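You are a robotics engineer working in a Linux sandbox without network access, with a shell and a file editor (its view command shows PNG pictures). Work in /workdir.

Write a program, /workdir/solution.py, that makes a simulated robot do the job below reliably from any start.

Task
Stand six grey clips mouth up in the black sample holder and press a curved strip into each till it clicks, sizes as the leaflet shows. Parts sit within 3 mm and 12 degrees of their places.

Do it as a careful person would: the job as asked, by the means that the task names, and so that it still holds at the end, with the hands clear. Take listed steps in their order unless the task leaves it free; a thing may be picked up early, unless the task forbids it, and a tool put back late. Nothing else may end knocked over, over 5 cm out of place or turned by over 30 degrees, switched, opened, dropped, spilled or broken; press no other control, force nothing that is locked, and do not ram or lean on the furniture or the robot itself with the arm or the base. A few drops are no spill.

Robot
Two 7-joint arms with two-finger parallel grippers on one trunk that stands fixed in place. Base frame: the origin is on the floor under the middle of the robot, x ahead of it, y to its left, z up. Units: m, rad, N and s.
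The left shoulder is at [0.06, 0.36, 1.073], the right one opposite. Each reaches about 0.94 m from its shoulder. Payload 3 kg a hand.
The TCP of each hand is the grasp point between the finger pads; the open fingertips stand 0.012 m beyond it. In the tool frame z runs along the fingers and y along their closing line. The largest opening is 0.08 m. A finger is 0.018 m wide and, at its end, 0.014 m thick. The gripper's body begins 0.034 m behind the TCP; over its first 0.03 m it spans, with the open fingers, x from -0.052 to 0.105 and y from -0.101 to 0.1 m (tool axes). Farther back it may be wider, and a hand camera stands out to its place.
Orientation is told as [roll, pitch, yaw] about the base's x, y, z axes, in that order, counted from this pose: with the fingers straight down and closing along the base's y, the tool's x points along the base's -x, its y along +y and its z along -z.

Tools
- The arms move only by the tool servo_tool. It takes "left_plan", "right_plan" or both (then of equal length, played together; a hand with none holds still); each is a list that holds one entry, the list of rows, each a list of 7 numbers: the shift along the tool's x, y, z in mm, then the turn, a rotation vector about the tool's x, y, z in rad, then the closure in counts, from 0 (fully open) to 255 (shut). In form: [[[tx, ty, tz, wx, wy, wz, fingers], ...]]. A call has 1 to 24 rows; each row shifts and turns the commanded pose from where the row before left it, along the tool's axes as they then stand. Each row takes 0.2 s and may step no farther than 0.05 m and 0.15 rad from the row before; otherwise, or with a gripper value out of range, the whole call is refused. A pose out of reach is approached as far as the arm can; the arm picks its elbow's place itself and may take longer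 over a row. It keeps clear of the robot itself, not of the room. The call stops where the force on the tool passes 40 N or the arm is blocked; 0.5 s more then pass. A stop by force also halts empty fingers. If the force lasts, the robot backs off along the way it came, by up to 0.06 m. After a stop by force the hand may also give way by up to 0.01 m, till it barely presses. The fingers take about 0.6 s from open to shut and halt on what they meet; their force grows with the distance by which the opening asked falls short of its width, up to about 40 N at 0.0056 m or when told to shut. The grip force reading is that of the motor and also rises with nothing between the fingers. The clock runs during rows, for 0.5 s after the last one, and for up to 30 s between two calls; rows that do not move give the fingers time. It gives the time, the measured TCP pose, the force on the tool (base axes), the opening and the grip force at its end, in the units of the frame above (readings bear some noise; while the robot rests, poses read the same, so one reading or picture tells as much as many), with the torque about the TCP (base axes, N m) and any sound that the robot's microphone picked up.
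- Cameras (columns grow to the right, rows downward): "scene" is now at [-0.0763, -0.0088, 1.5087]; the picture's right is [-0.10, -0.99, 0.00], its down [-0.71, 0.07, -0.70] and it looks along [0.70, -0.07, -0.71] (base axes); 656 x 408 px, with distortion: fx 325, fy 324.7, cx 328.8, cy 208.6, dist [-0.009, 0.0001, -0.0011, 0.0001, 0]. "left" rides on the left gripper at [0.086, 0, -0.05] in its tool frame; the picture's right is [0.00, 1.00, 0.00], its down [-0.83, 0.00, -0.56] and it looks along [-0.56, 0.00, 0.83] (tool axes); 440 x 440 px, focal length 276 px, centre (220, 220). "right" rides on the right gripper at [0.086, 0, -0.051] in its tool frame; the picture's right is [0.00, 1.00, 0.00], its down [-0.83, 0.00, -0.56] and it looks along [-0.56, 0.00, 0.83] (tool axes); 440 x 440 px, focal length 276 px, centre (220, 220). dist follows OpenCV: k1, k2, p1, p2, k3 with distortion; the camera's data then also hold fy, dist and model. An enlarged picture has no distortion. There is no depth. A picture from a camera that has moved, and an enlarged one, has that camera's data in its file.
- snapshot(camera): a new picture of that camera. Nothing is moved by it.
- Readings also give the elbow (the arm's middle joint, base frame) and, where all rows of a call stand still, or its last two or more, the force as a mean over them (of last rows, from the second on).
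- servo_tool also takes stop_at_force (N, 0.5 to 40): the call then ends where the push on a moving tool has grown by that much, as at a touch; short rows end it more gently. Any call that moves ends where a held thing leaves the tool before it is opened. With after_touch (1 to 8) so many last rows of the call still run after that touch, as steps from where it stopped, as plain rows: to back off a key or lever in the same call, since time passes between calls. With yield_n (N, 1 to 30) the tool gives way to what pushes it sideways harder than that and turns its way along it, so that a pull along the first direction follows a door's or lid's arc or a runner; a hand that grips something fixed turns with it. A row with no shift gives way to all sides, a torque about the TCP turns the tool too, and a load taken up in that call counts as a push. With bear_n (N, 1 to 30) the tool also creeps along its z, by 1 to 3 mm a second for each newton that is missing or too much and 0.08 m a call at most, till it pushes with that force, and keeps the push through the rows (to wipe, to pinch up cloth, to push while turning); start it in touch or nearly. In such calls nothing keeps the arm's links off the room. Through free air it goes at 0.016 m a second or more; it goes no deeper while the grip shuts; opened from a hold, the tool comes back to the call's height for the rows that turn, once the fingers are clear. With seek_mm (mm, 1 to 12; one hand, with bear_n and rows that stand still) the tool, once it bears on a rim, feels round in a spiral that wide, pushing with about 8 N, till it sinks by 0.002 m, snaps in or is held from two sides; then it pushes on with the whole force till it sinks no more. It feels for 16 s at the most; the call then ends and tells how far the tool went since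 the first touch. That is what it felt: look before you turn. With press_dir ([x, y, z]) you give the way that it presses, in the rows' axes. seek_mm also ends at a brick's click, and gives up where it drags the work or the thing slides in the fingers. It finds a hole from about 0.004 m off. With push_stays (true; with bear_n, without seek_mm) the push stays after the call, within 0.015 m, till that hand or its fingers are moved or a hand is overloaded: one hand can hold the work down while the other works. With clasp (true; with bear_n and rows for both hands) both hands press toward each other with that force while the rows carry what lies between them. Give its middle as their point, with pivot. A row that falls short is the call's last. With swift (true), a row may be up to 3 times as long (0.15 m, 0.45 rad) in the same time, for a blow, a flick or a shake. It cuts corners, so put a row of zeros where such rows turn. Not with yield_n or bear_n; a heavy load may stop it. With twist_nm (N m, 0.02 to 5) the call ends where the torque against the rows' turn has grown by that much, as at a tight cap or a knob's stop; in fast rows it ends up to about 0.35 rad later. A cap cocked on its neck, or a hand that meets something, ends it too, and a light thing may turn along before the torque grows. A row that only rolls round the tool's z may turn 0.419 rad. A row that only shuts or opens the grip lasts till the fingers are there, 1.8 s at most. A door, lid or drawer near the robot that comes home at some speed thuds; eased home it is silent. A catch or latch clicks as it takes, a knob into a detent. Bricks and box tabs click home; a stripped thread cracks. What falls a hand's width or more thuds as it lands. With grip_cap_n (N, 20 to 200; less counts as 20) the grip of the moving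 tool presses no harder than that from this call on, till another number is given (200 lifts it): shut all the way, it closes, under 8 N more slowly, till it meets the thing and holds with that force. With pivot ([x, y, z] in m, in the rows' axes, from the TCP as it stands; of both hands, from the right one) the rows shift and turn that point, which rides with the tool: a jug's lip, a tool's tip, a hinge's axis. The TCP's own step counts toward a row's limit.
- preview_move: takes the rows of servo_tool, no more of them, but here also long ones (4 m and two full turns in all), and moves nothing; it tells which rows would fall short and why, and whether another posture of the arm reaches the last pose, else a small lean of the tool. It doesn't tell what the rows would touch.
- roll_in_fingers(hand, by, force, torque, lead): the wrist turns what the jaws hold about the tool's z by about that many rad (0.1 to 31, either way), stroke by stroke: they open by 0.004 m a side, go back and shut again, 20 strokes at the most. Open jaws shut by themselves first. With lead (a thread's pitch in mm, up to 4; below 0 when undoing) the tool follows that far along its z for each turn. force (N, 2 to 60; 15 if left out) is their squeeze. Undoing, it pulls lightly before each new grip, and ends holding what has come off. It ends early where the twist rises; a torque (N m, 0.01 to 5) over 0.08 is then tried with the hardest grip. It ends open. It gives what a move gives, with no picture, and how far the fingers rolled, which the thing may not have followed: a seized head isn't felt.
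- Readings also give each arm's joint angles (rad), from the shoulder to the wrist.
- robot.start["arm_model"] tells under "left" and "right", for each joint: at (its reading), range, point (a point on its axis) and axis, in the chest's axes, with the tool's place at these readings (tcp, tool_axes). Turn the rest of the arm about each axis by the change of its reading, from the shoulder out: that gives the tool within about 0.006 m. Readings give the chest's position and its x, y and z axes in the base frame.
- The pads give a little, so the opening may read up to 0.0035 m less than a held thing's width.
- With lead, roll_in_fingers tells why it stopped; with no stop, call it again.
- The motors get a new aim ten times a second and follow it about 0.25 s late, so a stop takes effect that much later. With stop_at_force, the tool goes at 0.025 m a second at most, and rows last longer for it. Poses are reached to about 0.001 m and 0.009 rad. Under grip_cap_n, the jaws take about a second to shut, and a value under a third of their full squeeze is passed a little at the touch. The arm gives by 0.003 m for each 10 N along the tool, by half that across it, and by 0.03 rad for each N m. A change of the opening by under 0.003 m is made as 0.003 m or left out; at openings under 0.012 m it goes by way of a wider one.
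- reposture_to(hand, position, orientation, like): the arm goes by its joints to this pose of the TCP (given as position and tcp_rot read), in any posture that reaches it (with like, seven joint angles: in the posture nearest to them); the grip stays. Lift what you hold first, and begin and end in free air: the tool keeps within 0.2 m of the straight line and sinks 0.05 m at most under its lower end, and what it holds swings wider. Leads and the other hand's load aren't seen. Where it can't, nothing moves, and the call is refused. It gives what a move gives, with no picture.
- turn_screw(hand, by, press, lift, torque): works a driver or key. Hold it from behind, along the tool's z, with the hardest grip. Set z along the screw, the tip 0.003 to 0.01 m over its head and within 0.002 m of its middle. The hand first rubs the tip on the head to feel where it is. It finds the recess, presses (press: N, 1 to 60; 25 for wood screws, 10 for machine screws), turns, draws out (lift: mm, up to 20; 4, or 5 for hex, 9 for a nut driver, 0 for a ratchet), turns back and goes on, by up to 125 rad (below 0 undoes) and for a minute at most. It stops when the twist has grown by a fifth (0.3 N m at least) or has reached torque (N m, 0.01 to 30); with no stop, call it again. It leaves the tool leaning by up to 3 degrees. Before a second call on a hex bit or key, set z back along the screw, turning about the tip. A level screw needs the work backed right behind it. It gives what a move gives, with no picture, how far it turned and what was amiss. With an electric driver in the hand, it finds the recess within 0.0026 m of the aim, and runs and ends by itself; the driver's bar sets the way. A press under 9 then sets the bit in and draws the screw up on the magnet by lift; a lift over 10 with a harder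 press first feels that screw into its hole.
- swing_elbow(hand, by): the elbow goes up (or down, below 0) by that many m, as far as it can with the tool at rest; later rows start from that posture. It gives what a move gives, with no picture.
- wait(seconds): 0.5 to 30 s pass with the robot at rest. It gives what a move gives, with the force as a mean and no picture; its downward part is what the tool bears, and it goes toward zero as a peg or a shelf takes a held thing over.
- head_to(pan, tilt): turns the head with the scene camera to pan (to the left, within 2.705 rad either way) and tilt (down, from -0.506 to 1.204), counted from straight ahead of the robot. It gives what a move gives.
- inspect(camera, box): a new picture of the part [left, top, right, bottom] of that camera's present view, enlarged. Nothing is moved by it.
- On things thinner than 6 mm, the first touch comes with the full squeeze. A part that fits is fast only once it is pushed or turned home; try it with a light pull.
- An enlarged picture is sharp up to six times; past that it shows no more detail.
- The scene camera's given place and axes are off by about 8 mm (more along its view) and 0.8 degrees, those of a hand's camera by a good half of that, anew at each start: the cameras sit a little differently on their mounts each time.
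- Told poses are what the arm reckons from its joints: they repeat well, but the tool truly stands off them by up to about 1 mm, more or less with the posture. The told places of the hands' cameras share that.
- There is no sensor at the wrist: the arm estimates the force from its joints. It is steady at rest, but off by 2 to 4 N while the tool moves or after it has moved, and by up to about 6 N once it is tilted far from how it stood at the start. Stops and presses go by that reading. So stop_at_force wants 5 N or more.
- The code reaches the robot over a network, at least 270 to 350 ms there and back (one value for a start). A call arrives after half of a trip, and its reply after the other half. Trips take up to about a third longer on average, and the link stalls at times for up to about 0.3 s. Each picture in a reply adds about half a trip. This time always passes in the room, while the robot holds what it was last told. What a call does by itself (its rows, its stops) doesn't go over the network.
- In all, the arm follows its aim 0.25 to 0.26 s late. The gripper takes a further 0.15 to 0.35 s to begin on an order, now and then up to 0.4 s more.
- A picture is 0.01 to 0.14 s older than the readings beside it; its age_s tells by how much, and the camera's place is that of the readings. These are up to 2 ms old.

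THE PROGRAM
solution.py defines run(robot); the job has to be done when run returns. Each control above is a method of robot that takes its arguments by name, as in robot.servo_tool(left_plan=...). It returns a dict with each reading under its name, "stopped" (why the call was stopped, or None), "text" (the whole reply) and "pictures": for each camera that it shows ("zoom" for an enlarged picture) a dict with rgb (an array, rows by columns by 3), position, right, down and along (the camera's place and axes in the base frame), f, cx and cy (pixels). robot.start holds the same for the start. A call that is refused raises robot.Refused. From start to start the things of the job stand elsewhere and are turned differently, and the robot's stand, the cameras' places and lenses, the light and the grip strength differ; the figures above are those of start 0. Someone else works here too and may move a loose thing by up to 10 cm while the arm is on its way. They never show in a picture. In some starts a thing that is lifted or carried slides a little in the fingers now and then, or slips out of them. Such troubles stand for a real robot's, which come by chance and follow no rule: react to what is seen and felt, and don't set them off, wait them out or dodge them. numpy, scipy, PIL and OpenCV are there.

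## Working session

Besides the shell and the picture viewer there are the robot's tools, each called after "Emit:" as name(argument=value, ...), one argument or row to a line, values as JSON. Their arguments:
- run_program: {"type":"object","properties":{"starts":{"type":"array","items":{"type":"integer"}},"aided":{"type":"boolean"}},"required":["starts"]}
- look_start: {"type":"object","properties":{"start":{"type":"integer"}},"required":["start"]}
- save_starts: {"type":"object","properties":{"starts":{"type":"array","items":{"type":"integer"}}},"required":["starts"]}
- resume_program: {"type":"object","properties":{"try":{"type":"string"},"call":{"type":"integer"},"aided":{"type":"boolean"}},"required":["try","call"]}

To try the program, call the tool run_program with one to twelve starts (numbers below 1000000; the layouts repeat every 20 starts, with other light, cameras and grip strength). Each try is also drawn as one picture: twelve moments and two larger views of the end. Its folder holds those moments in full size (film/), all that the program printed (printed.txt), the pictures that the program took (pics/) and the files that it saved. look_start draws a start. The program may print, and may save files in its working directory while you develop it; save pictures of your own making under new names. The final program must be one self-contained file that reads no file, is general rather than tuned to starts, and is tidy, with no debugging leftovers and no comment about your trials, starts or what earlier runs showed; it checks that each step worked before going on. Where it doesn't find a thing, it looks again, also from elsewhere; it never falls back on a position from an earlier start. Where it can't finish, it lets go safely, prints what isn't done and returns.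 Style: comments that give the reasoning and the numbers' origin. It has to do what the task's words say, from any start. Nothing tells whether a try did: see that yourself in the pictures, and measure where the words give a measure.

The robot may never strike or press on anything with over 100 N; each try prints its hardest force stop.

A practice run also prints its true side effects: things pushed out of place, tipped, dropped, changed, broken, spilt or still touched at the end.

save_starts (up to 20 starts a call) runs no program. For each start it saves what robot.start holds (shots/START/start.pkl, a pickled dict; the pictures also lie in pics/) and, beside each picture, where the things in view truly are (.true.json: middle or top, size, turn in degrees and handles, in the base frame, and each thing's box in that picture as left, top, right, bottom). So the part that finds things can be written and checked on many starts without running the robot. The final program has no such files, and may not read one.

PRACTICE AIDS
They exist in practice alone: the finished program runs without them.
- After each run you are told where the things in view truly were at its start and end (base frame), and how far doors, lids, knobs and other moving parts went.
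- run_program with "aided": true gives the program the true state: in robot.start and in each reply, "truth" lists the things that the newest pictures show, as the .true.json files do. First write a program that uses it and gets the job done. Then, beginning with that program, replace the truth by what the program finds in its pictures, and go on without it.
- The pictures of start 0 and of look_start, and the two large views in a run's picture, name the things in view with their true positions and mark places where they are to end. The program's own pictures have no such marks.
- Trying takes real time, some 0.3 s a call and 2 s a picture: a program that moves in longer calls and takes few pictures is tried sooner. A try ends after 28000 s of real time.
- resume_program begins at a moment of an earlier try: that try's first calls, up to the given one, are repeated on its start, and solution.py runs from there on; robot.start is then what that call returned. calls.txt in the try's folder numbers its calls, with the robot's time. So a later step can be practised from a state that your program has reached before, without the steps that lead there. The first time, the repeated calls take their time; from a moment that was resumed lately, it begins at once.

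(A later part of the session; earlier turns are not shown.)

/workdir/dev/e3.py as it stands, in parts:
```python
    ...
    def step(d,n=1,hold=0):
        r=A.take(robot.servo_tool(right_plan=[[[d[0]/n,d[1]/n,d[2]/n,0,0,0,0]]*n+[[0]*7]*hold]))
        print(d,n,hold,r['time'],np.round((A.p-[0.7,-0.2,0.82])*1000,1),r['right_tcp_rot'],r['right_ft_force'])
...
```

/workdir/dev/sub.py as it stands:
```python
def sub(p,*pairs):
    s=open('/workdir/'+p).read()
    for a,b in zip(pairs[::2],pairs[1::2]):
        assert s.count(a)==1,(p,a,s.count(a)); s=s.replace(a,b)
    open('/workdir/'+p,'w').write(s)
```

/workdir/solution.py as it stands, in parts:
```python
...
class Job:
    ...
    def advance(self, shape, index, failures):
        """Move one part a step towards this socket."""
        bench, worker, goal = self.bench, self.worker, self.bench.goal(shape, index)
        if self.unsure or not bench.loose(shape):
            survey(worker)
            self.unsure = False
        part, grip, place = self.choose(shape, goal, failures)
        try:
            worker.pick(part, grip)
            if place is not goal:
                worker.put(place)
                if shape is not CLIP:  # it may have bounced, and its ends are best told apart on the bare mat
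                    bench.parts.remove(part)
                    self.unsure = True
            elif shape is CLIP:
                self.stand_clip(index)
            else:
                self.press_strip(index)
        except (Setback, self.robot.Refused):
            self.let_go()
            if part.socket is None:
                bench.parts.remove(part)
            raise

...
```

```bash
cd /workdir; cat > /tmp/e.py <<'E'
from sub import sub
sub('src/i_job.py','''            except (Setback, self.robot.Refused):
                failures[step] += 1
''','''            except (Setback, self.robot.Refused) as trouble:
                print(f'Setback with the {step[0].name} for place {step[1] + 1}: {trouble}')
                failures[step] += 1
''')
E
cd dev; PYTHONPATH=. python3 /tmp/e.py; cd ..; python3 dev/lint.py; cat src/[a-z]_*.py > solution.py; cp solution.py old/final_062.py; rm -rf old/src_062; cp -r src old/src_062; diff old/final_058.py solution.py
```

```text
unused ['run', '_']
undefined set()
blank lines before ----||def pose(position=(0, 0, 0), rotat
blank lines before ----||def boxes(*spans):|    """The soli
1851 lines
513a514,523
> def lenient(picture, shrink):
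>     """A copy of the picture for guesses that are up to 10 degrees off: an edge also counts a pixel to each side.
> 
>     It counts less where edges crowd within 2 mm (6 pixels), as on the sockets and labels, since anything fits there.
>     """
>     view, wide = copy.copy(picture), [cv2.dilate(each, np.ones((3, 3))) for each in edge_maps(picture, shrink)]
>     view.maps = {shrink: np.array([each - 0.7 * cv2.GaussianBlur(np.maximum(each, 0), (0, 0), 6) for each in wide])}
>     return view
> 
> 
987,988c997,1008
< # How the hand holds a part: the pinch, and the tool's frame in the part's frame.
< Grip = collections.namedtuple('Grip', 'pinch tool')
---
> 
> class Grip(collections.namedtuple('Grip', 'pinch tool slide', defaults=[0])):
>     """How the hand holds a part: the pinch, the tool's frame in the part's frame, and how far closing slides it."""
> 
>     @property
>     def landing(self):
>         """The tool's frame in the part's frame before the fingers close."""
>         return self.tool @ pose([0, self.slide, 0])
> 
>     @property
>     def opening(self):
>         return self.pinch.width + PLAY + 2 * abs(self.slide)
1001c1021
<     hand = placed(frame @ grip.tool, np.vstack([finger_solid(grip.pinch.width), hand_solid(grip.pinch.width + PLAY)]))
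---
>     hand = placed(frame @ grip.landing, np.vstack([finger_solid(grip.pinch.width), hand_solid(grip.opening)]))
1129c1149
<         arm.set_opening(grip.pinch.width + PLAY)
---
>         arm.set_opening(grip.opening)
1132c1152
<         tool = max(aims, key=lambda aim: min(room_for(aim, grip, obstacles), LEAST_GAP)) @ grip.tool
---
>         tool = max(aims, key=lambda aim: min(room_for(aim, grip, obstacles), LEAST_GAP)) @ grip.landing
1162c1182
<         self.arm.set_opening(self.grip.pinch.width + PLAY)
---
>         self.arm.set_opening(self.grip.opening)
1257c1277
<     matches = []
---
>     views, matches = [lenient(picture, shrink=3) for picture in pictures], []
1261c1281,1282
<         found = recognise(shape, guesses, pictures, 11 + 0.4 * shape.radius, slack=8, tries=16 if leaning else 8)
---
>         guesses = search(shape, guesses, views, 11 + 0.4 * shape.radius, shrink=3)[:16 if leaning else 8]
>         found = recognise(shape, guesses, pictures, 2, slack=8, tries=len(guesses))
1423a1445,1452
> def sliding_grips(part, things):
>     """Carrying grips off to one side. They get a part whose one end lies too deep between two sockets for a pad."""
>     options = [(cost + abs(slide), grip._replace(slide=slide))
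>                for cost, grip in carrying_grips(part) for slide in (-6, -4, -2, 2, 4, 6)]
>     return [(cost, grip) for cost, grip in options
>             if clearance(placed(part.frame @ grip.landing @ inverse(grip.tool), part.shape.hull), things) > -1.5]
> 
> 
1539c1568,1569
<         for up, options, next_grips in [*tips, (part.rest[1], carrying_grips(part), onward_grips)]:
---
>         carries = carrying_grips(part), sliding_grips(part, self.bench.things([part]))
>         for up, options, next_grips in [*tips, *[(part.rest[1], each, onward_grips) for each in carries]]:
1799c1829,1830
<             except (Setback, self.robot.Refused):
---
>             except (Setback, self.robot.Refused) as trouble:
>                 print(f'Setback with the {step[0].name} for place {step[1] + 1}: {trouble}')
```

Emit:
run_program(
  starts=[126,127,128,129,130,131],
)

```text
start 126: the program ran to its end; ended at 701 s after 532 calls; force stops 0; side effects: none; picture: runs/062_start126/film.png
truly, at the start (base frame, m): upright grey clip middle [0.584, -0.359, 0.747], turned 78.0 degrees; upright grey clip middle [0.589, -0.189, 0.742], turned -104.0 degrees; upright grey clip middle [0.615, -0.113, 0.747], turned -50.0 degrees; upright grey clip middle [0.608, -0.276, 0.747], turned -39.0 degrees; upright grey clip middle [0.428, -0.202, 0.747], turned -51.0 degrees; upright grey clip middle [0.506, -0.199, 0.747], turned 69.0 degrees; short sample strip middle [0.662, -0.204, 0.762], turned -90.0 degrees; short sample strip middle [0.662, -0.096, 0.762], turned -90.0 degrees; medium sample strip middle [0.667, -0.24, 0.765], turned -90.0 degrees; medium sample strip middle [0.667, -0.132, 0.765], turned -90.0 degrees; long sample strip middle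 [0.675, -0.06, 0.768], turned -90.0 degrees; long sample strip middle [0.675, -0.168, 0.768], turned -90.0 degrees; leaflet middle [0.794, -0.18, 0.873], turned -90.0 degrees; yellow packet middle [0.65, 0.202, 0.75], turned -85.0 degrees; white sample box left lid wing middle [0.56, 0.203, 0.741], turned to 0.0 degrees (shut 90.0, open 0.0); ink pad middle [0.36, -0.648, 0.828], turned -180.0 degrees
truly, at the end (base frame, m): upright grey clip middle [0.561, -0.204, 0.755], turned -90.0 degrees; upright grey clip middle [0.561, -0.24, 0.755], turned -90.0 degrees; upright grey clip middle [0.56, -0.06, 0.755], turned -90.0 degrees; upright grey clip middle [0.561, -0.168, 0.755], turned -90.0 degrees; upright grey clip middle [0.561, -0.132, 0.755], turned -90.0 degrees; upright grey clip middle [0.56, -0.096, 0.755], turned -90.0 degrees; short sample strip middle [0.567, -0.096, 0.766], turned -88.0 degrees; short sample strip middle [0.567, -0.06, 0.766], turned -90.0 degrees; medium sample strip middle [0.575, -0.168, 0.768], turned -90.0 degrees; medium sample strip middle [0.575, -0.132, 0.768], turned -90.0 degrees; long sample strip middle [0.583, -0.24, 0.77], turned -90.0 degrees; long sample strip middle [0.583, -0.204, 0.77], turned -90.0 degrees; leaflet middle [0.794, -0.18, 0.873], turned -90.0 degrees; white sample box middle [0.445, 0.412, 0.741], turned -180.0 degrees; white sample box right side middle [0.319, 0.412, 0.741], turned to 0.0 degrees (shut 90.0, open 0.0); white sample box lid flap middle [0.445, 0.11, 0.741], turned to 0.0 degrees (shut 90.0, open 0.0)
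truly, parts that move: white sample box left lid wing turns from 90 (shut) to 0 (open) degrees: 0 at the start, 0 to 0 on the way, 0 at the end; white sample box right side turns from 90 (shut) to 0 (open) degrees: 0 at the start, 0 to 0 on the way, 0 at the end; white sample box front wall turns from 90 (shut) to 0 (open) degrees: -0 at the start, -0 to -0 on the way, -0 at the end; white sample box back wall turns from 90 (shut) to 0 (open) degrees: -0 at the start, -0 to -0 on the way, -0 at the end; white sample box lid flap turns from 90 (shut) to 0 (open) degrees: 0 at the start, 0 to 0 on the way, 0 at the end
Setback with the clip for place 4: the clip is not seen in the fingers

start 127: the program ran to its end; ended at 3048 s after 1296 calls; force stops 0; side effects: none; picture: runs/062_start127/film.png
truly, at the start (base frame, m): upright grey clip middle [0.653, -0.1, 0.747], turned -78.0 degrees; upright grey clip middle [0.61, -0.017, 0.747], turned 109.0 degrees; upright grey clip middle [0.55, -0.056, 0.747], turned 74.0 degrees; upright grey clip middle [0.644, -0.361, 0.747], turned -179.0 degrees; upright grey clip middle [0.665, -0.173, 0.747], turned -155.0 degrees; upright grey clip middle [0.655, -0.265, 0.747], turned 34.0 degrees; short sample strip middle [0.712, -0.254, 0.762], turned -90.0 degrees; short sample strip middle [0.712, -0.146, 0.762], turned -90.0 degrees; medium sample strip middle [0.717, -0.29, 0.765], turned -90.0 degrees; medium sample strip middle [0.717, -0.182, 0.765], turned -90.0 degrees; long sample strip middle [0.725, -0.11, 0.768], turned -90.0 degrees; long sample strip middle [0.725, -0.218, 0.768], turned -90.0 degrees; white sample box lid flap middle [0.495, 0.06, 0.741], turned to 0.0 degrees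 (shut 90.0, open 0.0); white sample box left lid wing middle [0.61, 0.153, 0.741], turned to 0.0 degrees (shut 90.0, open 0.0); white sample box lid middle [0.495, 0.156, 0.741], turned to 0.0 degrees (shut 90.0, open 0.0); yellow packet middle [0.7, 0.152, 0.75], turned -85.0 degrees
truly, at the end (base frame, m): upright grey clip middle [0.61, -0.11, 0.755], turned -90.0 degrees; upright grey clip middle [0.61, -0.253, 0.758], turned -92.0 degrees; upright grey clip middle [0.542, -0.352, 0.744], turned -121.0 degrees; upright grey clip middle [0.61, -0.29, 0.755], turned -90.0 degrees; upright grey clip middle [0.61, -0.145, 0.755], turned -90.0 degrees; upright grey clip middle [0.611, -0.181, 0.755], turned -90.0 degrees; short sample strip middle [0.617, -0.145, 0.766], turned -90.0 degrees; short sample strip middle [0.616, -0.11, 0.766], turned -90.0 degrees; medium sample strip middle [0.527, -0.343, 0.75], turned -121.0 degrees; medium sample strip middle [0.625, -0.181, 0.768], turned -90.0 degrees; long sample strip middle [0.725, -0.11, 0.768], turned -90.0 degrees; long sample strip middle [0.725, -0.218, 0.768], turned -90.0 degrees; white sample box right front ear middle [0.369, 0.469, 0.741], turned to -0.0 degrees (shut 90.0, open 0.0); white sample box right side middle [0.369, 0.362, 0.741], turned to 0.0 degrees (shut 90.0, open 0.0); white sample box front wall middle [0.495, 0.468, 0.741], turned to -0.0 degrees (shut 90.0, open 0.0); white sample box middle [0.495, 0.362, 0.741], turned -180.0 degrees
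truly, parts that move: white sample box lid flap turns from 90 (shut) to 0 (open) degrees: 0 at the start, 0 to 0 on the way, 0 at the end; white sample box left lid wing turns from 90 (shut) to 0 (open) degrees: 0 at the start, 0 to 0 on the way, 0 at the end; white sample box lid turns from 90 (shut) to 0 (open) degrees: 0 at the start, 0 to 0 on the way, 0 at the end; white sample box right front ear turns from 90 (shut) to 0 (open) degrees: -0 at the start, -0 to -0 on the way, -0 at the end; white sample box right side turns from 90 (shut) to 0 (open) degrees: 0 at the start, 0 to 0 on the way, 0 at the end; white sample box front wall turns from 90 (shut) to 0 (open) degrees: -0 at the start, -0 to -0 on the way, -0 at the end; white sample box right lid wing turns from 90 (shut) to 0 (open) degrees: 0 at the start, 0 to 0 on the way, 0 at the end
Setback with the clip for place 4: the right arm was stopped: stopped in row 1 (right hand): the held thing left the tool; the commanded pose is now the measured one
Setback with the clip for place 4: the clip is no longer where it was
Setback with the clip for place 4: there is no free way for the hand
Setback with the clip for place 4: there is no free way for the hand
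Setback with the clip for place 4: there is no free way for the hand
Setback with the clip for place 4: the clip is no longer where it was
Setback with the clip for place 4: the clip is no longer where it was
Setback with the clip for place 4: the clip is no longer where it was
Setback with the clip for place 4: the right arm was stopped: stopped in row 15 (right hand): the held thing left the tool; the commanded pose is now the measured one
Setback with the clip for place 4: the clip is no longer where it was
Setback with the clip for place 4: the clip is no longer where it was
Setback with the clip for place 4: there is no free way for the hand
Setback with the clip for place 4: the right arm was stopped: stopped in row 17 (right hand): the held thing left the tool; the commanded pose is now the measured one
Setback with the clip for place 4: the clip is no longer where it was
Setback with the clip for place 4: the clip is no longer where it was
Setback with the clip for place 4: the clip is no longer where it was
Stopped: the clip is no longer where it was
Not done: the clip at place 4 from the left.
Not done: the medium strip at place 4 from the left.
Not done: the long strip at place 5 from the left.
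Not done: the long strip at place 6 from the left.

start 128: the program ran to its end; ended at 580 s after 460 calls; force stops 1, the hardest at 57 N; side effects: none; picture: runs/062_start128/film.png
truly, at the start (base frame, m): upright grey clip middle [0.541, -0.285, 0.747], turned -68.0 degrees; upright grey clip middle [0.599, -0.101, 0.747], turned -76.0 degrees; upright grey clip middle [0.57, 0.005, 0.755], turned 178.0 degrees; upright grey clip middle [0.643, -0.23, 0.747], turned -172.0 degrees; upright grey clip middle [0.506, -0.294, 0.747], turned -69.0 degrees; upright grey clip middle [0.562, -0.133, 0.755], turned 169.0 degrees; short sample strip middle [0.662, -0.154, 0.762], turned -90.0 degrees; short sample strip middle [0.662, -0.046, 0.762], turned -90.0 degrees; medium sample strip middle [0.667, -0.19, 0.765], turned -90.0 degrees; medium sample strip middle [0.667, -0.082, 0.765], turned -90.0 degrees; long sample strip middle [0.675, -0.01, 0.768], turned -90.0 degrees; long sample strip middle [0.675, -0.118, 0.768], turned -90.0 degrees; ink pad middle [0.36, -0.598, 0.828], turned -180.0 degrees; white sample box lid flap middle [0.445, 0.16, 0.741], turned to 0.0 degrees (shut 90.0, open 0.0); white sample box lid middle [0.445, 0.256, 0.741], turned to 0.0 degrees (shut 90.0, open 0.0); white sample box right lid wing middle [0.329, 0.252, 0.741], turned to 0.0 degrees (shut 90.0, open 0.0)
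truly, at the end (base frame, m): upright grey clip middle [0.561, -0.153, 0.755], turned -90.0 degrees; upright grey clip middle [0.561, -0.081, 0.755], turned -90.0 degrees; upright grey clip middle [0.56, -0.01, 0.755], turned -90.0 degrees; upright grey clip middle [0.561, -0.118, 0.755], turned -90.0 degrees; upright grey clip middle [0.561, -0.19, 0.755], turned -90.0 degrees; upright grey clip middle [0.56, -0.046, 0.755], turned -90.0 degrees; short sample strip middle [0.566, -0.046, 0.766], turned -90.0 degrees; short sample strip middle [0.566, -0.01, 0.766], turned -90.0 degrees; medium sample strip middle [0.575, -0.118, 0.768], turned -90.0 degrees; medium sample strip middle [0.575, -0.082, 0.768], turned -91.0 degrees; long sample strip middle [0.583, -0.19, 0.77], turned -90.0 degrees; long sample strip middle [0.583, -0.153, 0.77], turned -90.0 degrees; leaflet middle [0.794, -0.13, 0.873], turned -90.0 degrees; white sample box lid flap middle [0.445, 0.16, 0.741], turned to 0.0 degrees (shut 90.0, open 0.0); white sample box middle [0.445, 0.462, 0.741], turned -180.0 degrees; white sample box back wall middle [0.445, 0.356, 0.741], turned to -0.0 degrees (shut 90.0, open 0.0)
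truly, parts that move: white sample box lid flap turns from 90 (shut) to 0 (open) degrees: 0 at the start, 0 to 0 on the way, 0 at the end; white sample box lid turns from 90 (shut) to 0 (open) degrees: 0 at the start, 0 to 0 on the way, 0 at the end; white sample box right lid wing turns from 90 (shut) to 0 (open) degrees: 0 at the start, 0 to 0 on the way, 0 at the end; white sample box back wall turns from 90 (shut) to 0 (open) degrees: -0 at the start, -0 to -0 on the way, -0 at the end; white sample box right side turns from 90 (shut) to 0 (open) degrees: 0 at the start, 0 to 0 on the way, 0 at the end; white sample box right back ear turns from 90 (shut) to 0 (open) degrees: 0 at the start, 0 to 0 on the way, 0 at the end; white sample box left lid wing turns from 90 (shut) to 0 (open) degrees: 0 at the start, 0 to 0 on the way, 0 at the end

start 129: the program ran to its end; ended at 688 s after 494 calls; force stops 0; side effects: none; picture: runs/062_start129/film.png
truly, at the start (base frame, m): upright grey clip middle [0.724, -0.023, 0.747], turned -109.0 degrees; upright grey clip middle [0.685, -0.149, 0.747], turned 108.0 degrees; upright grey clip middle [0.68, 0.033, 0.747], turned 53.0 degrees; upright grey clip middle [0.549, -0.231, 0.742], turned 99.0 degrees; upright grey clip middle [0.612, -0.191, 0.747], turned -165.0 degrees; upright grey clip middle [0.729, -0.209, 0.747], turned -161.0 degrees; short sample strip middle [0.762, -0.204, 0.762], turned -90.0 degrees; short sample strip middle [0.762, -0.096, 0.762], turned -90.0 degrees; medium sample strip middle [0.767, -0.24, 0.765], turned -90.0 degrees; medium sample strip middle [0.767, -0.132, 0.765], turned -90.0 degrees; long sample strip middle [0.775, -0.06, 0.768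], turned -90.0 degrees; long sample strip middle [0.775, -0.168, 0.768], turned -90.0 degrees; white sample box lid flap middle [0.545, 0.11, 0.741], turned to 0.0 degrees (shut 90.0, open 0.0); white sample box lid middle [0.545, 0.206, 0.741], turned to 0.0 degrees (shut 90.0, open 0.0); white sample box right lid wing middle [0.429, 0.203, 0.741], turned to 0.0 degrees (shut 90.0, open 0.0); white sample box left lid wing middle [0.66, 0.203, 0.741], turned to 0.0 degrees (shut 90.0, open 0.0)
truly, at the end (base frame, m): upright grey clip middle [0.66, -0.06, 0.755], turned -90.0 degrees; upright grey clip middle [0.66, -0.096, 0.755], turned -90.0 degrees; upright grey clip middle [0.661, -0.203, 0.755], turned -90.0 degrees; upright grey clip middle [0.661, -0.24, 0.755], turned -90.0 degrees; upright grey clip middle [0.661, -0.132, 0.755], turned -90.0 degrees; upright grey clip middle [0.661, -0.167, 0.755], turned -90.0 degrees; short sample strip middle [0.666, -0.096, 0.766], turned -90.0 degrees; short sample strip middle [0.666, -0.06, 0.766], turned -90.0 degrees; medium sample strip middle [0.675, -0.167, 0.768], turned -90.0 degrees; medium sample strip middle [0.675, -0.132, 0.768], turned -90.0 degrees; long sample strip middle [0.683, -0.24, 0.77], turned -90.0 degrees; long sample strip middle [0.683, -0.203, 0.77], turned -90.0 degrees; leaflet middle [0.894, -0.18, 0.873], turned -90.0 degrees; white sample box right side middle [0.419, 0.412, 0.741], turned to 0.0 degrees (shut 90.0, open 0.0); white sample box lid flap middle [0.545, 0.11, 0.741], turned to 0.0 degrees (shut 90.0, open 0.0); white sample box right front ear middle [0.419, 0.519, 0.741], turned to -0.0 degrees (shut 90.0, open 0.0)
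truly, parts that move: white sample box lid flap turns from 90 (shut) to 0 (open) degrees: 0 at the start, 0 to 0 on the way, 0 at the end; white sample box lid turns from 90 (shut) to 0 (open) degrees: 0 at the start, 0 to 0 on the way, 0 at the end; white sample box right lid wing turns from 90 (shut) to 0 (open) degrees: 0 at the start, 0 to 0 on the way, 0 at the end; white sample box left lid wing turns from 90 (shut) to 0 (open) degrees: 0 at the start, 0 to 0 on the way, 0 at the end; white sample box right side turns from 90 (shut) to 0 (open) degrees: 0 at the start, 0 to 0 on the way, 0 at the end; white sample box right front ear turns from 90 (shut) to 0 (open) degrees: -0 at the start, -0 to -0 on the way, -0 at the end; white sample box right back ear turns from 90 (shut) to 0 (open) degrees: 0 at the start, 0 to 0 on the way, 0 at the end

start 130: the program ran to its end; ended at 628 s after 448 calls; force stops 0; side effects: none; picture: runs/062_start130/film.png
truly, at the start (base frame, m): upright grey clip middle [0.567, 0.012, 0.747], turned 9.0 degrees; upright grey clip middle [0.476, 0.055, 0.747], turned -165.0 degrees; upright grey clip middle [0.671, 0.037, 0.747], turned 142.0 degrees; upright grey clip middle [0.581, 0.067, 0.747], turned -158.0 degrees; upright grey clip middle [0.641, -0.18, 0.747], turned -16.0 degrees; upright grey clip middle [0.658, -0.037, 0.747], turned 61.0 degrees; short sample strip middle [0.712, -0.154, 0.762], turned -90.0 degrees; short sample strip middle [0.712, -0.046, 0.762], turned -90.0 degrees; medium sample strip middle [0.717, -0.19, 0.765], turned -90.0 degrees; medium sample strip middle [0.717, -0.082, 0.765], turned -90.0 degrees; long sample strip middle [0.725, -0.01, 0.768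], turned -90.0 degrees; long sample strip middle [0.725, -0.118, 0.768], turned -90.0 degrees; white sample box lid flap middle [0.495, 0.159, 0.741], turned to 0.0 degrees (shut 90.0, open 0.0); white sample box lid middle [0.495, 0.255, 0.741], turned to 0.0 degrees (shut 90.0, open 0.0); white sample box right lid wing middle [0.38, 0.252, 0.741], turned to 0.0 degrees (shut 90.0, open 0.0); white sample box left lid wing middle [0.61, 0.252, 0.741], turned to 0.0 degrees (shut 90.0, open 0.0)
truly, at the end (base frame, m): upright grey clip middle [0.61, -0.01, 0.755], turned -90.0 degrees; upright grey clip middle [0.611, -0.19, 0.755], turned -90.0 degrees; upright grey clip middle [0.611, -0.118, 0.755], turned -90.0 degrees; upright grey clip middle [0.611, -0.154, 0.755], turned -90.0 degrees; upright grey clip middle [0.611, -0.082, 0.755], turned -90.0 degrees; upright grey clip middle [0.61, -0.046, 0.755], turned -90.0 degrees; short sample strip middle [0.616, -0.046, 0.766], turned -90.0 degrees; short sample strip middle [0.617, -0.01, 0.766], turned -90.0 degrees; medium sample strip middle [0.625, -0.118, 0.768], turned -90.0 degrees; medium sample strip middle [0.625, -0.082, 0.768], turned -90.0 degrees; long sample strip middle [0.633, -0.19, 0.77], turned -90.0 degrees; long sample strip middle [0.633, -0.154, 0.77], turned -90.0 degrees; leaflet middle [0.844, -0.13, 0.873], turned -90.0 degrees; white sample box lid flap middle [0.495, 0.159, 0.741], turned to 0.0 degrees (shut 90.0, open 0.0); white sample box right side middle [0.369, 0.462, 0.741], turned to 0.0 degrees (shut 90.0, open 0.0); white sample box right back ear middle [0.37, 0.356, 0.741], turned to 0.0 degrees (shut 90.0, open 0.0)
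truly, parts that move: white sample box lid flap turns from 90 (shut) to 0 (open) degrees: 0 at the start, 0 to 0 on the way, 0 at the end; white sample box lid turns from 90 (shut) to 0 (open) degrees: 0 at the start, 0 to 0 on the way, 0 at the end; white sample box right lid wing turns from 90 (shut) to 0 (open) degrees: 0 at the start, 0 to 0 on the way, 0 at the end; white sample box left lid wing turns from 90 (shut) to 0 (open) degrees: 0 at the start, 0 to 0 on the way, 0 at the end; white sample box right side turns from 90 (shut) to 0 (open) degrees: 0 at the start, 0 to 0 on the way, 0 at the end; white sample box right back ear turns from 90 (shut) to 0 (open) degrees: 0 at the start, 0 to 0 on the way, 0 at the end; white sample box back wall turns from 90 (shut) to 0 (open) degrees: -0 at the start, -0 to -0 on the way, -0 at the end

start 131: the program ran to its end; ended at 616 s after 472 calls; force stops 0; side effects: none; picture: runs/062_start131/film.png
truly, at the start (base frame, m): upright grey clip middle [0.66, 0.04, 0.747], turned -18.0 degrees; upright grey clip middle [0.564, 0.047, 0.747], turned -14.0 degrees; upright grey clip middle [0.639, -0.283, 0.747], turned 161.0 degrees; upright grey clip middle [0.494, -0.161, 0.747], turned 174.0 degrees; short sample strip middle [0.712, -0.154, 0.762], turned -90.0 degrees; short sample strip middle [0.712, -0.046, 0.762], turned -90.0 degrees; medium sample strip middle [0.717, -0.19, 0.765], turned -90.0 degrees; medium sample strip middle [0.717, -0.082, 0.765], turned -90.0 degrees; long sample strip middle [0.725, -0.01, 0.768], turned -90.0 degrees; long sample strip middle [0.725, -0.118, 0.768], turned -90.0 degrees; yellow packet middle [0.7, 0.252, 0.75], turned -85.0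 degrees; white sample box left lid wing middle [0.61, 0.253, 0.741], turned to 0.0 degrees (shut 90.0, open 0.0); white sample box lid flap middle [0.495, 0.16, 0.741], turned to 0.0 degrees (shut 90.0, open 0.0); orange packet middle [0.7, 0.34, 0.75], turned -94.0 degrees; white sample box lid middle [0.495, 0.256, 0.741], turned to 0.0 degrees (shut 90.0, open 0.0); white sample box left back ear middle [0.62, 0.357, 0.741], turned to 0.0 degrees (shut 90.0, open 0.0)
truly, at the end (base frame, m): upright grey clip middle [0.61, -0.01, 0.755], turned -90.0 degrees; upright grey clip middle [0.61, -0.045, 0.755], turned -90.0 degrees; upright grey clip middle [0.611, -0.154, 0.755], turned -90.0 degrees; upright grey clip middle [0.611, -0.118, 0.755], turned -90.0 degrees; upright grey clip middle [0.611, -0.19, 0.755], turned -90.0 degrees; upright grey clip middle [0.611, -0.082, 0.755], turned -90.0 degrees; short sample strip middle [0.617, -0.045, 0.766], turned -90.0 degrees; short sample strip middle [0.616, -0.01, 0.766], turned -90.0 degrees; medium sample strip middle [0.625, -0.118, 0.768], turned -89.0 degrees; medium sample strip middle [0.625, -0.082, 0.768], turned -90.0 degrees; long sample strip middle [0.633, -0.19, 0.77], turned -89.0 degrees; long sample strip middle [0.633, -0.154, 0.77], turned -90.0 degrees; leaflet middle [0.844, -0.13, 0.873], turned -90.0 degrees; white sample box right side middle [0.369, 0.462, 0.741], turned to 0.0 degrees (shut 90.0, open 0.0); white sample box right back ear middle [0.369, 0.357, 0.741], turned to 0.0 degrees (shut 90.0, open 0.0); white sample box middle [0.495, 0.462, 0.741], turned -180.0 degrees
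truly, parts that move: white sample box left lid wing turns from 90 (shut) to 0 (open) degrees: 0 at the start, 0 to 0 on the way, 0 at the end; white sample box lid flap turns from 90 (shut) to 0 (open) degrees: 0 at the start, 0 to 0 on the way, 0 at the end; white sample box lid turns from 90 (shut) to 0 (open) degrees: 0 at the start, 0 to 0 on the way, 0 at the end; white sample box left back ear turns from 90 (shut) to 0 (open) degrees: 0 at the start, 0 to 0 on the way, 0 at the end; white sample box right side turns from 90 (shut) to 0 (open) degrees: 0 at the start, 0 to 0 on the way, 0 at the end; white sample box right back ear turns from 90 (shut) to 0 (open) degrees: 0 at the start, 0 to 0 on the way, 0 at the end; white sample box back wall turns from 90 (shut) to 0 (open) degrees: -0 at the start, -0 to -0 on the way, -0 at the end; white sample box right front ear turns from 90 (shut) to 0 (open) degrees: -0 at the start, -0 to -0 on the way, -0 at the end
```

View /workdir/runs/062_start127/film.png

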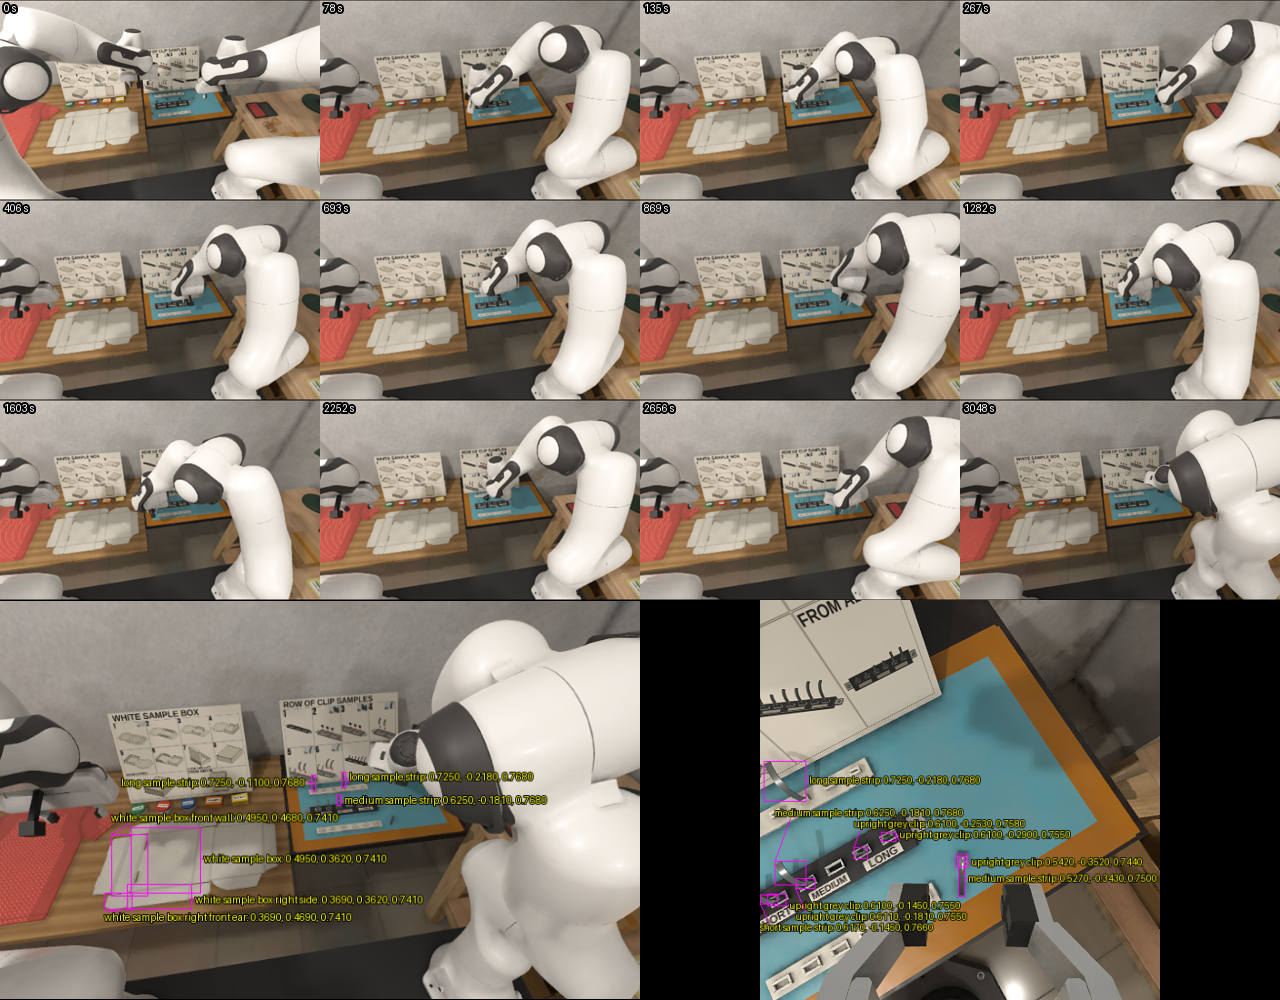

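```bash
cd /workdir; cmp solution.py old/final_062.py && echo same; awk '$1>=255 && $1<=520 {printf "%s:%s%s ", $1, int($2), substr($4,1,1)} END{print ""}' runs/062_start127/calls.txt
```

```text
same
255:360s 256:361s 257:363s 258:363i 259:364p 260:365p 261:365p 262:367s 263:368s 264:369i 265:370s 266:372s 267:374s 268:375s 269:375p 270:381s 271:382s 272:385s 273:386s 274:387s 275:389s 276:391s 277:394s 278:394p 279:395p 280:396s 281:397s 282:397i 283:399s 284:400s 285:402s 286:403s 287:404p 288:405s 289:408s 290:409s 291:409p 292:411s 293:412s 294:412i 295:414s 296:415s 297:416s 298:418s 299:422s 300:423s 301:425s 302:426s 303:427i 304:427p 305:428p 306:430s 307:431s 308:431i 309:433s 310:435s 311:436s 312:438s 313:438p 314:440s 315:441s 316:444s 317:445s 318:445p 319:447s 320:448s 321:448i 322:450s 323:451s 324:452s 325:453s 326:455s 327:457s 328:459s 329:461s 330:462s 331:464s 332:465s 333:466s 334:468s 335:469s 336:470s 337:472s 338:473s 339:474i 340:474p 341:475p 342:477s 343:478s 344:478i 345:480s 346:481s 347:483s 348:484s 349:485p 350:487s 351:488s 352:491s 353:492s 354:492p 355:494s 356:495s 357:495i 358:497s 359:498s 360:499s 361:500s 362:502s 363:504s 364:506s 365:508s 366:509s 367:511s 368:512s 369:513s 370:514s 371:516s 372:517s 373:517i 374:518p 375:519p 376:520s 377:521s 378:522i 379:523s 380:524s 381:526s 382:528s 383:529s 384:530p 385:532s 386:533s 387:535s 388:536s 389:537p 390:538s 391:539s 392:540i 393:541s 394:542s 395:543s 396:544s 397:547s 398:549s 399:551s 400:552s 401:554s 402:556s 403:557s 404:558s 405:560s 406:561s 407:561i 408:562p 409:562p 410:565s 411:566s 412:567s 413:568s 414:568i 415:570s 416:571s 417:573s 418:574s 419:576s 420:576p 421:579s 422:580s 423:582s 424:583s 425:584p 426:585s 427:586s 428:587i 429:588s 430:591s 431:593s 432:594s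 433:596s 434:598s 435:599s 436:601s 437:601i 438:602p 439:604s 440:605s 441:605i 442:606i 443:607i 444:607i 445:608p 446:609s 447:610i 448:610i 449:611i 450:611i 451:614p 452:616s 453:617i 454:617p 455:619s 456:620i 457:621p 458:623s 459:623i 460:624i 461:624i 462:625i 463:625p 464:627s 465:627i 466:628i 467:628i 468:629i 469:632p 470:634s 471:635i 472:635i 473:636i 474:636i 475:637i 476:637i 477:638i 478:638i 479:639p 480:642s 481:642i 482:643p 483:645s 484:646i 485:656p 486:660s 487:660i 488:669p 489:675s 490:676i 491:688p 492:692s 493:692i 494:693p 495:696s 496:696i 497:702p 498:706s 499:707i 500:716p 501:717p 502:717p 503:723s 504:725s 505:727s 506:727i 507:728s 508:730s 509:732s 510:733s 511:734p 512:739s 513:741s 514:742s 515:745s 516:746s 517:747s 518:749s 519:751s 520:752s 
```

```bash
cd /workdir; ls; cat runs/062_start127/printed.txt | head -40; sed -n 400,515p runs/062_start127/calls.txt | cut -c1-220
```

```text
dev
mk.sh
old
pics
runs
shots
solution.py
src
start0
t1.py
t2.py
Setback with the clip for place 4: the right arm was stopped: stopped in row 1 (right hand): the held thing left the tool; the commanded pose is now the measured one
Setback with the clip for place 4: the clip is no longer where it was
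Setback with the clip for place 4: there is no free way for the hand
Setback with the clip for place 4: there is no free way for the hand
Setback with the clip for place 4: there is no free way for the hand
Setback with the clip for place 4: the clip is no longer where it was
Setback with the clip for place 4: the clip is no longer where it was
Setback with the clip for place 4: the clip is no longer where it was
Setback with the clip for place 4: the right arm was stopped: stopped in row 15 (right hand): the held thing left the tool; the commanded pose is now the measured one
Setback with the clip for place 4: the clip is no longer where it was
Setback with the clip for place 4: the clip is no longer where it was
Setback with the clip for place 4: there is no free way for the hand
Setback with the clip for place 4: the right arm was stopped: stopped in row 17 (right hand): the held thing left the tool; the commanded pose is now the measured one
Setback with the clip for place 4: the clip is no longer where it was
Setback with the clip for place 4: the clip is no longer where it was
Setback with the clip for place 4: the clip is no longer where it was
Stopped: the clip is no longer where it was
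Not done: the clip at place 4 from the left.
Not done: the medium strip at place 4 from the left.
Not done: the long strip at place 5 from the left.
Not done: the long strip at place 6 from the left.
400 552.5 s servo_tool
401 554.9 s servo_tool
402 556.2 s servo_tool
403 557.5 s servo_tool
404 558.5 s servo_tool
405 560.0 s servo_tool
406 561.4 s servo_tool
407 561.8 s inspect
408 562.5 s preview_move
409 562.9 s preview_move
410 565.1 s servo_tool
411 566.2 s servo_tool
412 567.3 s servo_tool
413 568.4 s servo_tool
414 568.7 s inspect
415 570.1 s servo_tool
416 571.2 s servo_tool
417 573.4 s servo_tool
418 574.9 s servo_tool
419 576.5 s servo_tool
420 576.9 s preview_move
421 579.1 s servo_tool
422 580.2 s servo_tool
423 582.8 s servo_tool
424 583.9 s servo_tool
425 584.3 s preview_move
426 585.7 s servo_tool
427 586.8 s servo_tool
428 587.2 s inspect
429 588.8 s servo_tool
430 591.1 s servo_tool
431 593.0 s servo_tool
432 594.4 s servo_tool
433 596.9 s servo_tool
434 598.0 s servo_tool
435 599.7 s servo_tool
436 601.2 s servo_tool
437 601.5 s inspect
438 602.1 s preview_move
439 604.4 s servo_tool
440 605.5 s servo_tool
441 605.9 s inspect
442 606.4 s inspect
443 607.0 s inspect
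444 607.5 s inspect
445 608.1 s preview_move
446 609.9 s servo_tool
447 610.3 s inspect
448 610.9 s inspect
449 611.4 s inspect
450 611.9 s inspect
451 614.6 s preview_move
452 616.9 s servo_tool
453 617.2 s inspect
454 617.8 s preview_move
455 619.6 s servo_tool
456 620.0 s inspect
457 621.0 s preview_move
458 623.0 s servo_tool
459 623.4 s inspect
460 624.0 s inspect
461 624.5 s inspect
462 625.0 s inspect
463 625.6 s preview_move
464 627.5 s servo_tool
465 627.9 s inspect
466 628.4 s inspect
467 628.9 s inspect
468 629.5 s inspect
469 632.7 s preview_move
470 634.8 s servo_tool
471 635.1 s inspect
472 635.7 s inspect
473 636.2 s inspect
474 636.8 s inspect
475 637.3 s inspect
476 637.8 s inspect
477 638.4 s inspect
478 638.9 s inspect
479 639.8 s preview_move
480 642.1 s servo_tool
481 642.4 s inspect
482 643.0 s preview_move
483 645.9 s servo_tool
484 646.2 s inspect
485 656.3 s preview_move
486 660.3 s servo_tool
487 660.7 s inspect
488 669.9 s preview_move
489 675.6 s servo_tool
490 676.0 s inspect
491 688.0 s preview_move
492 692.5 s servo_tool
493 692.9 s inspect
494 693.5 s preview_move
495 696.4 s servo_tool
496 696.7 s inspect
497 702.7 s preview_move
498 706.8 s servo_tool
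499 707.2 s inspect
500 716.6 s preview_move
501 717.2 s preview_move
502 717.6 s preview_move
503 723.2 s servo_tool
504 725.7 s servo_tool
505 727.0 s servo_tool
506 727.4 s inspect
507 728.9 s servo_tool
508 730.8 s servo_tool
509 732.3 s servo_tool
510 733.8 s servo_tool
511 734.3 s preview_move
512 739.9 s servo_tool
513 741.4 s servo_tool
514 742.5 s servo_tool
515 745.0 s servo_tool
```

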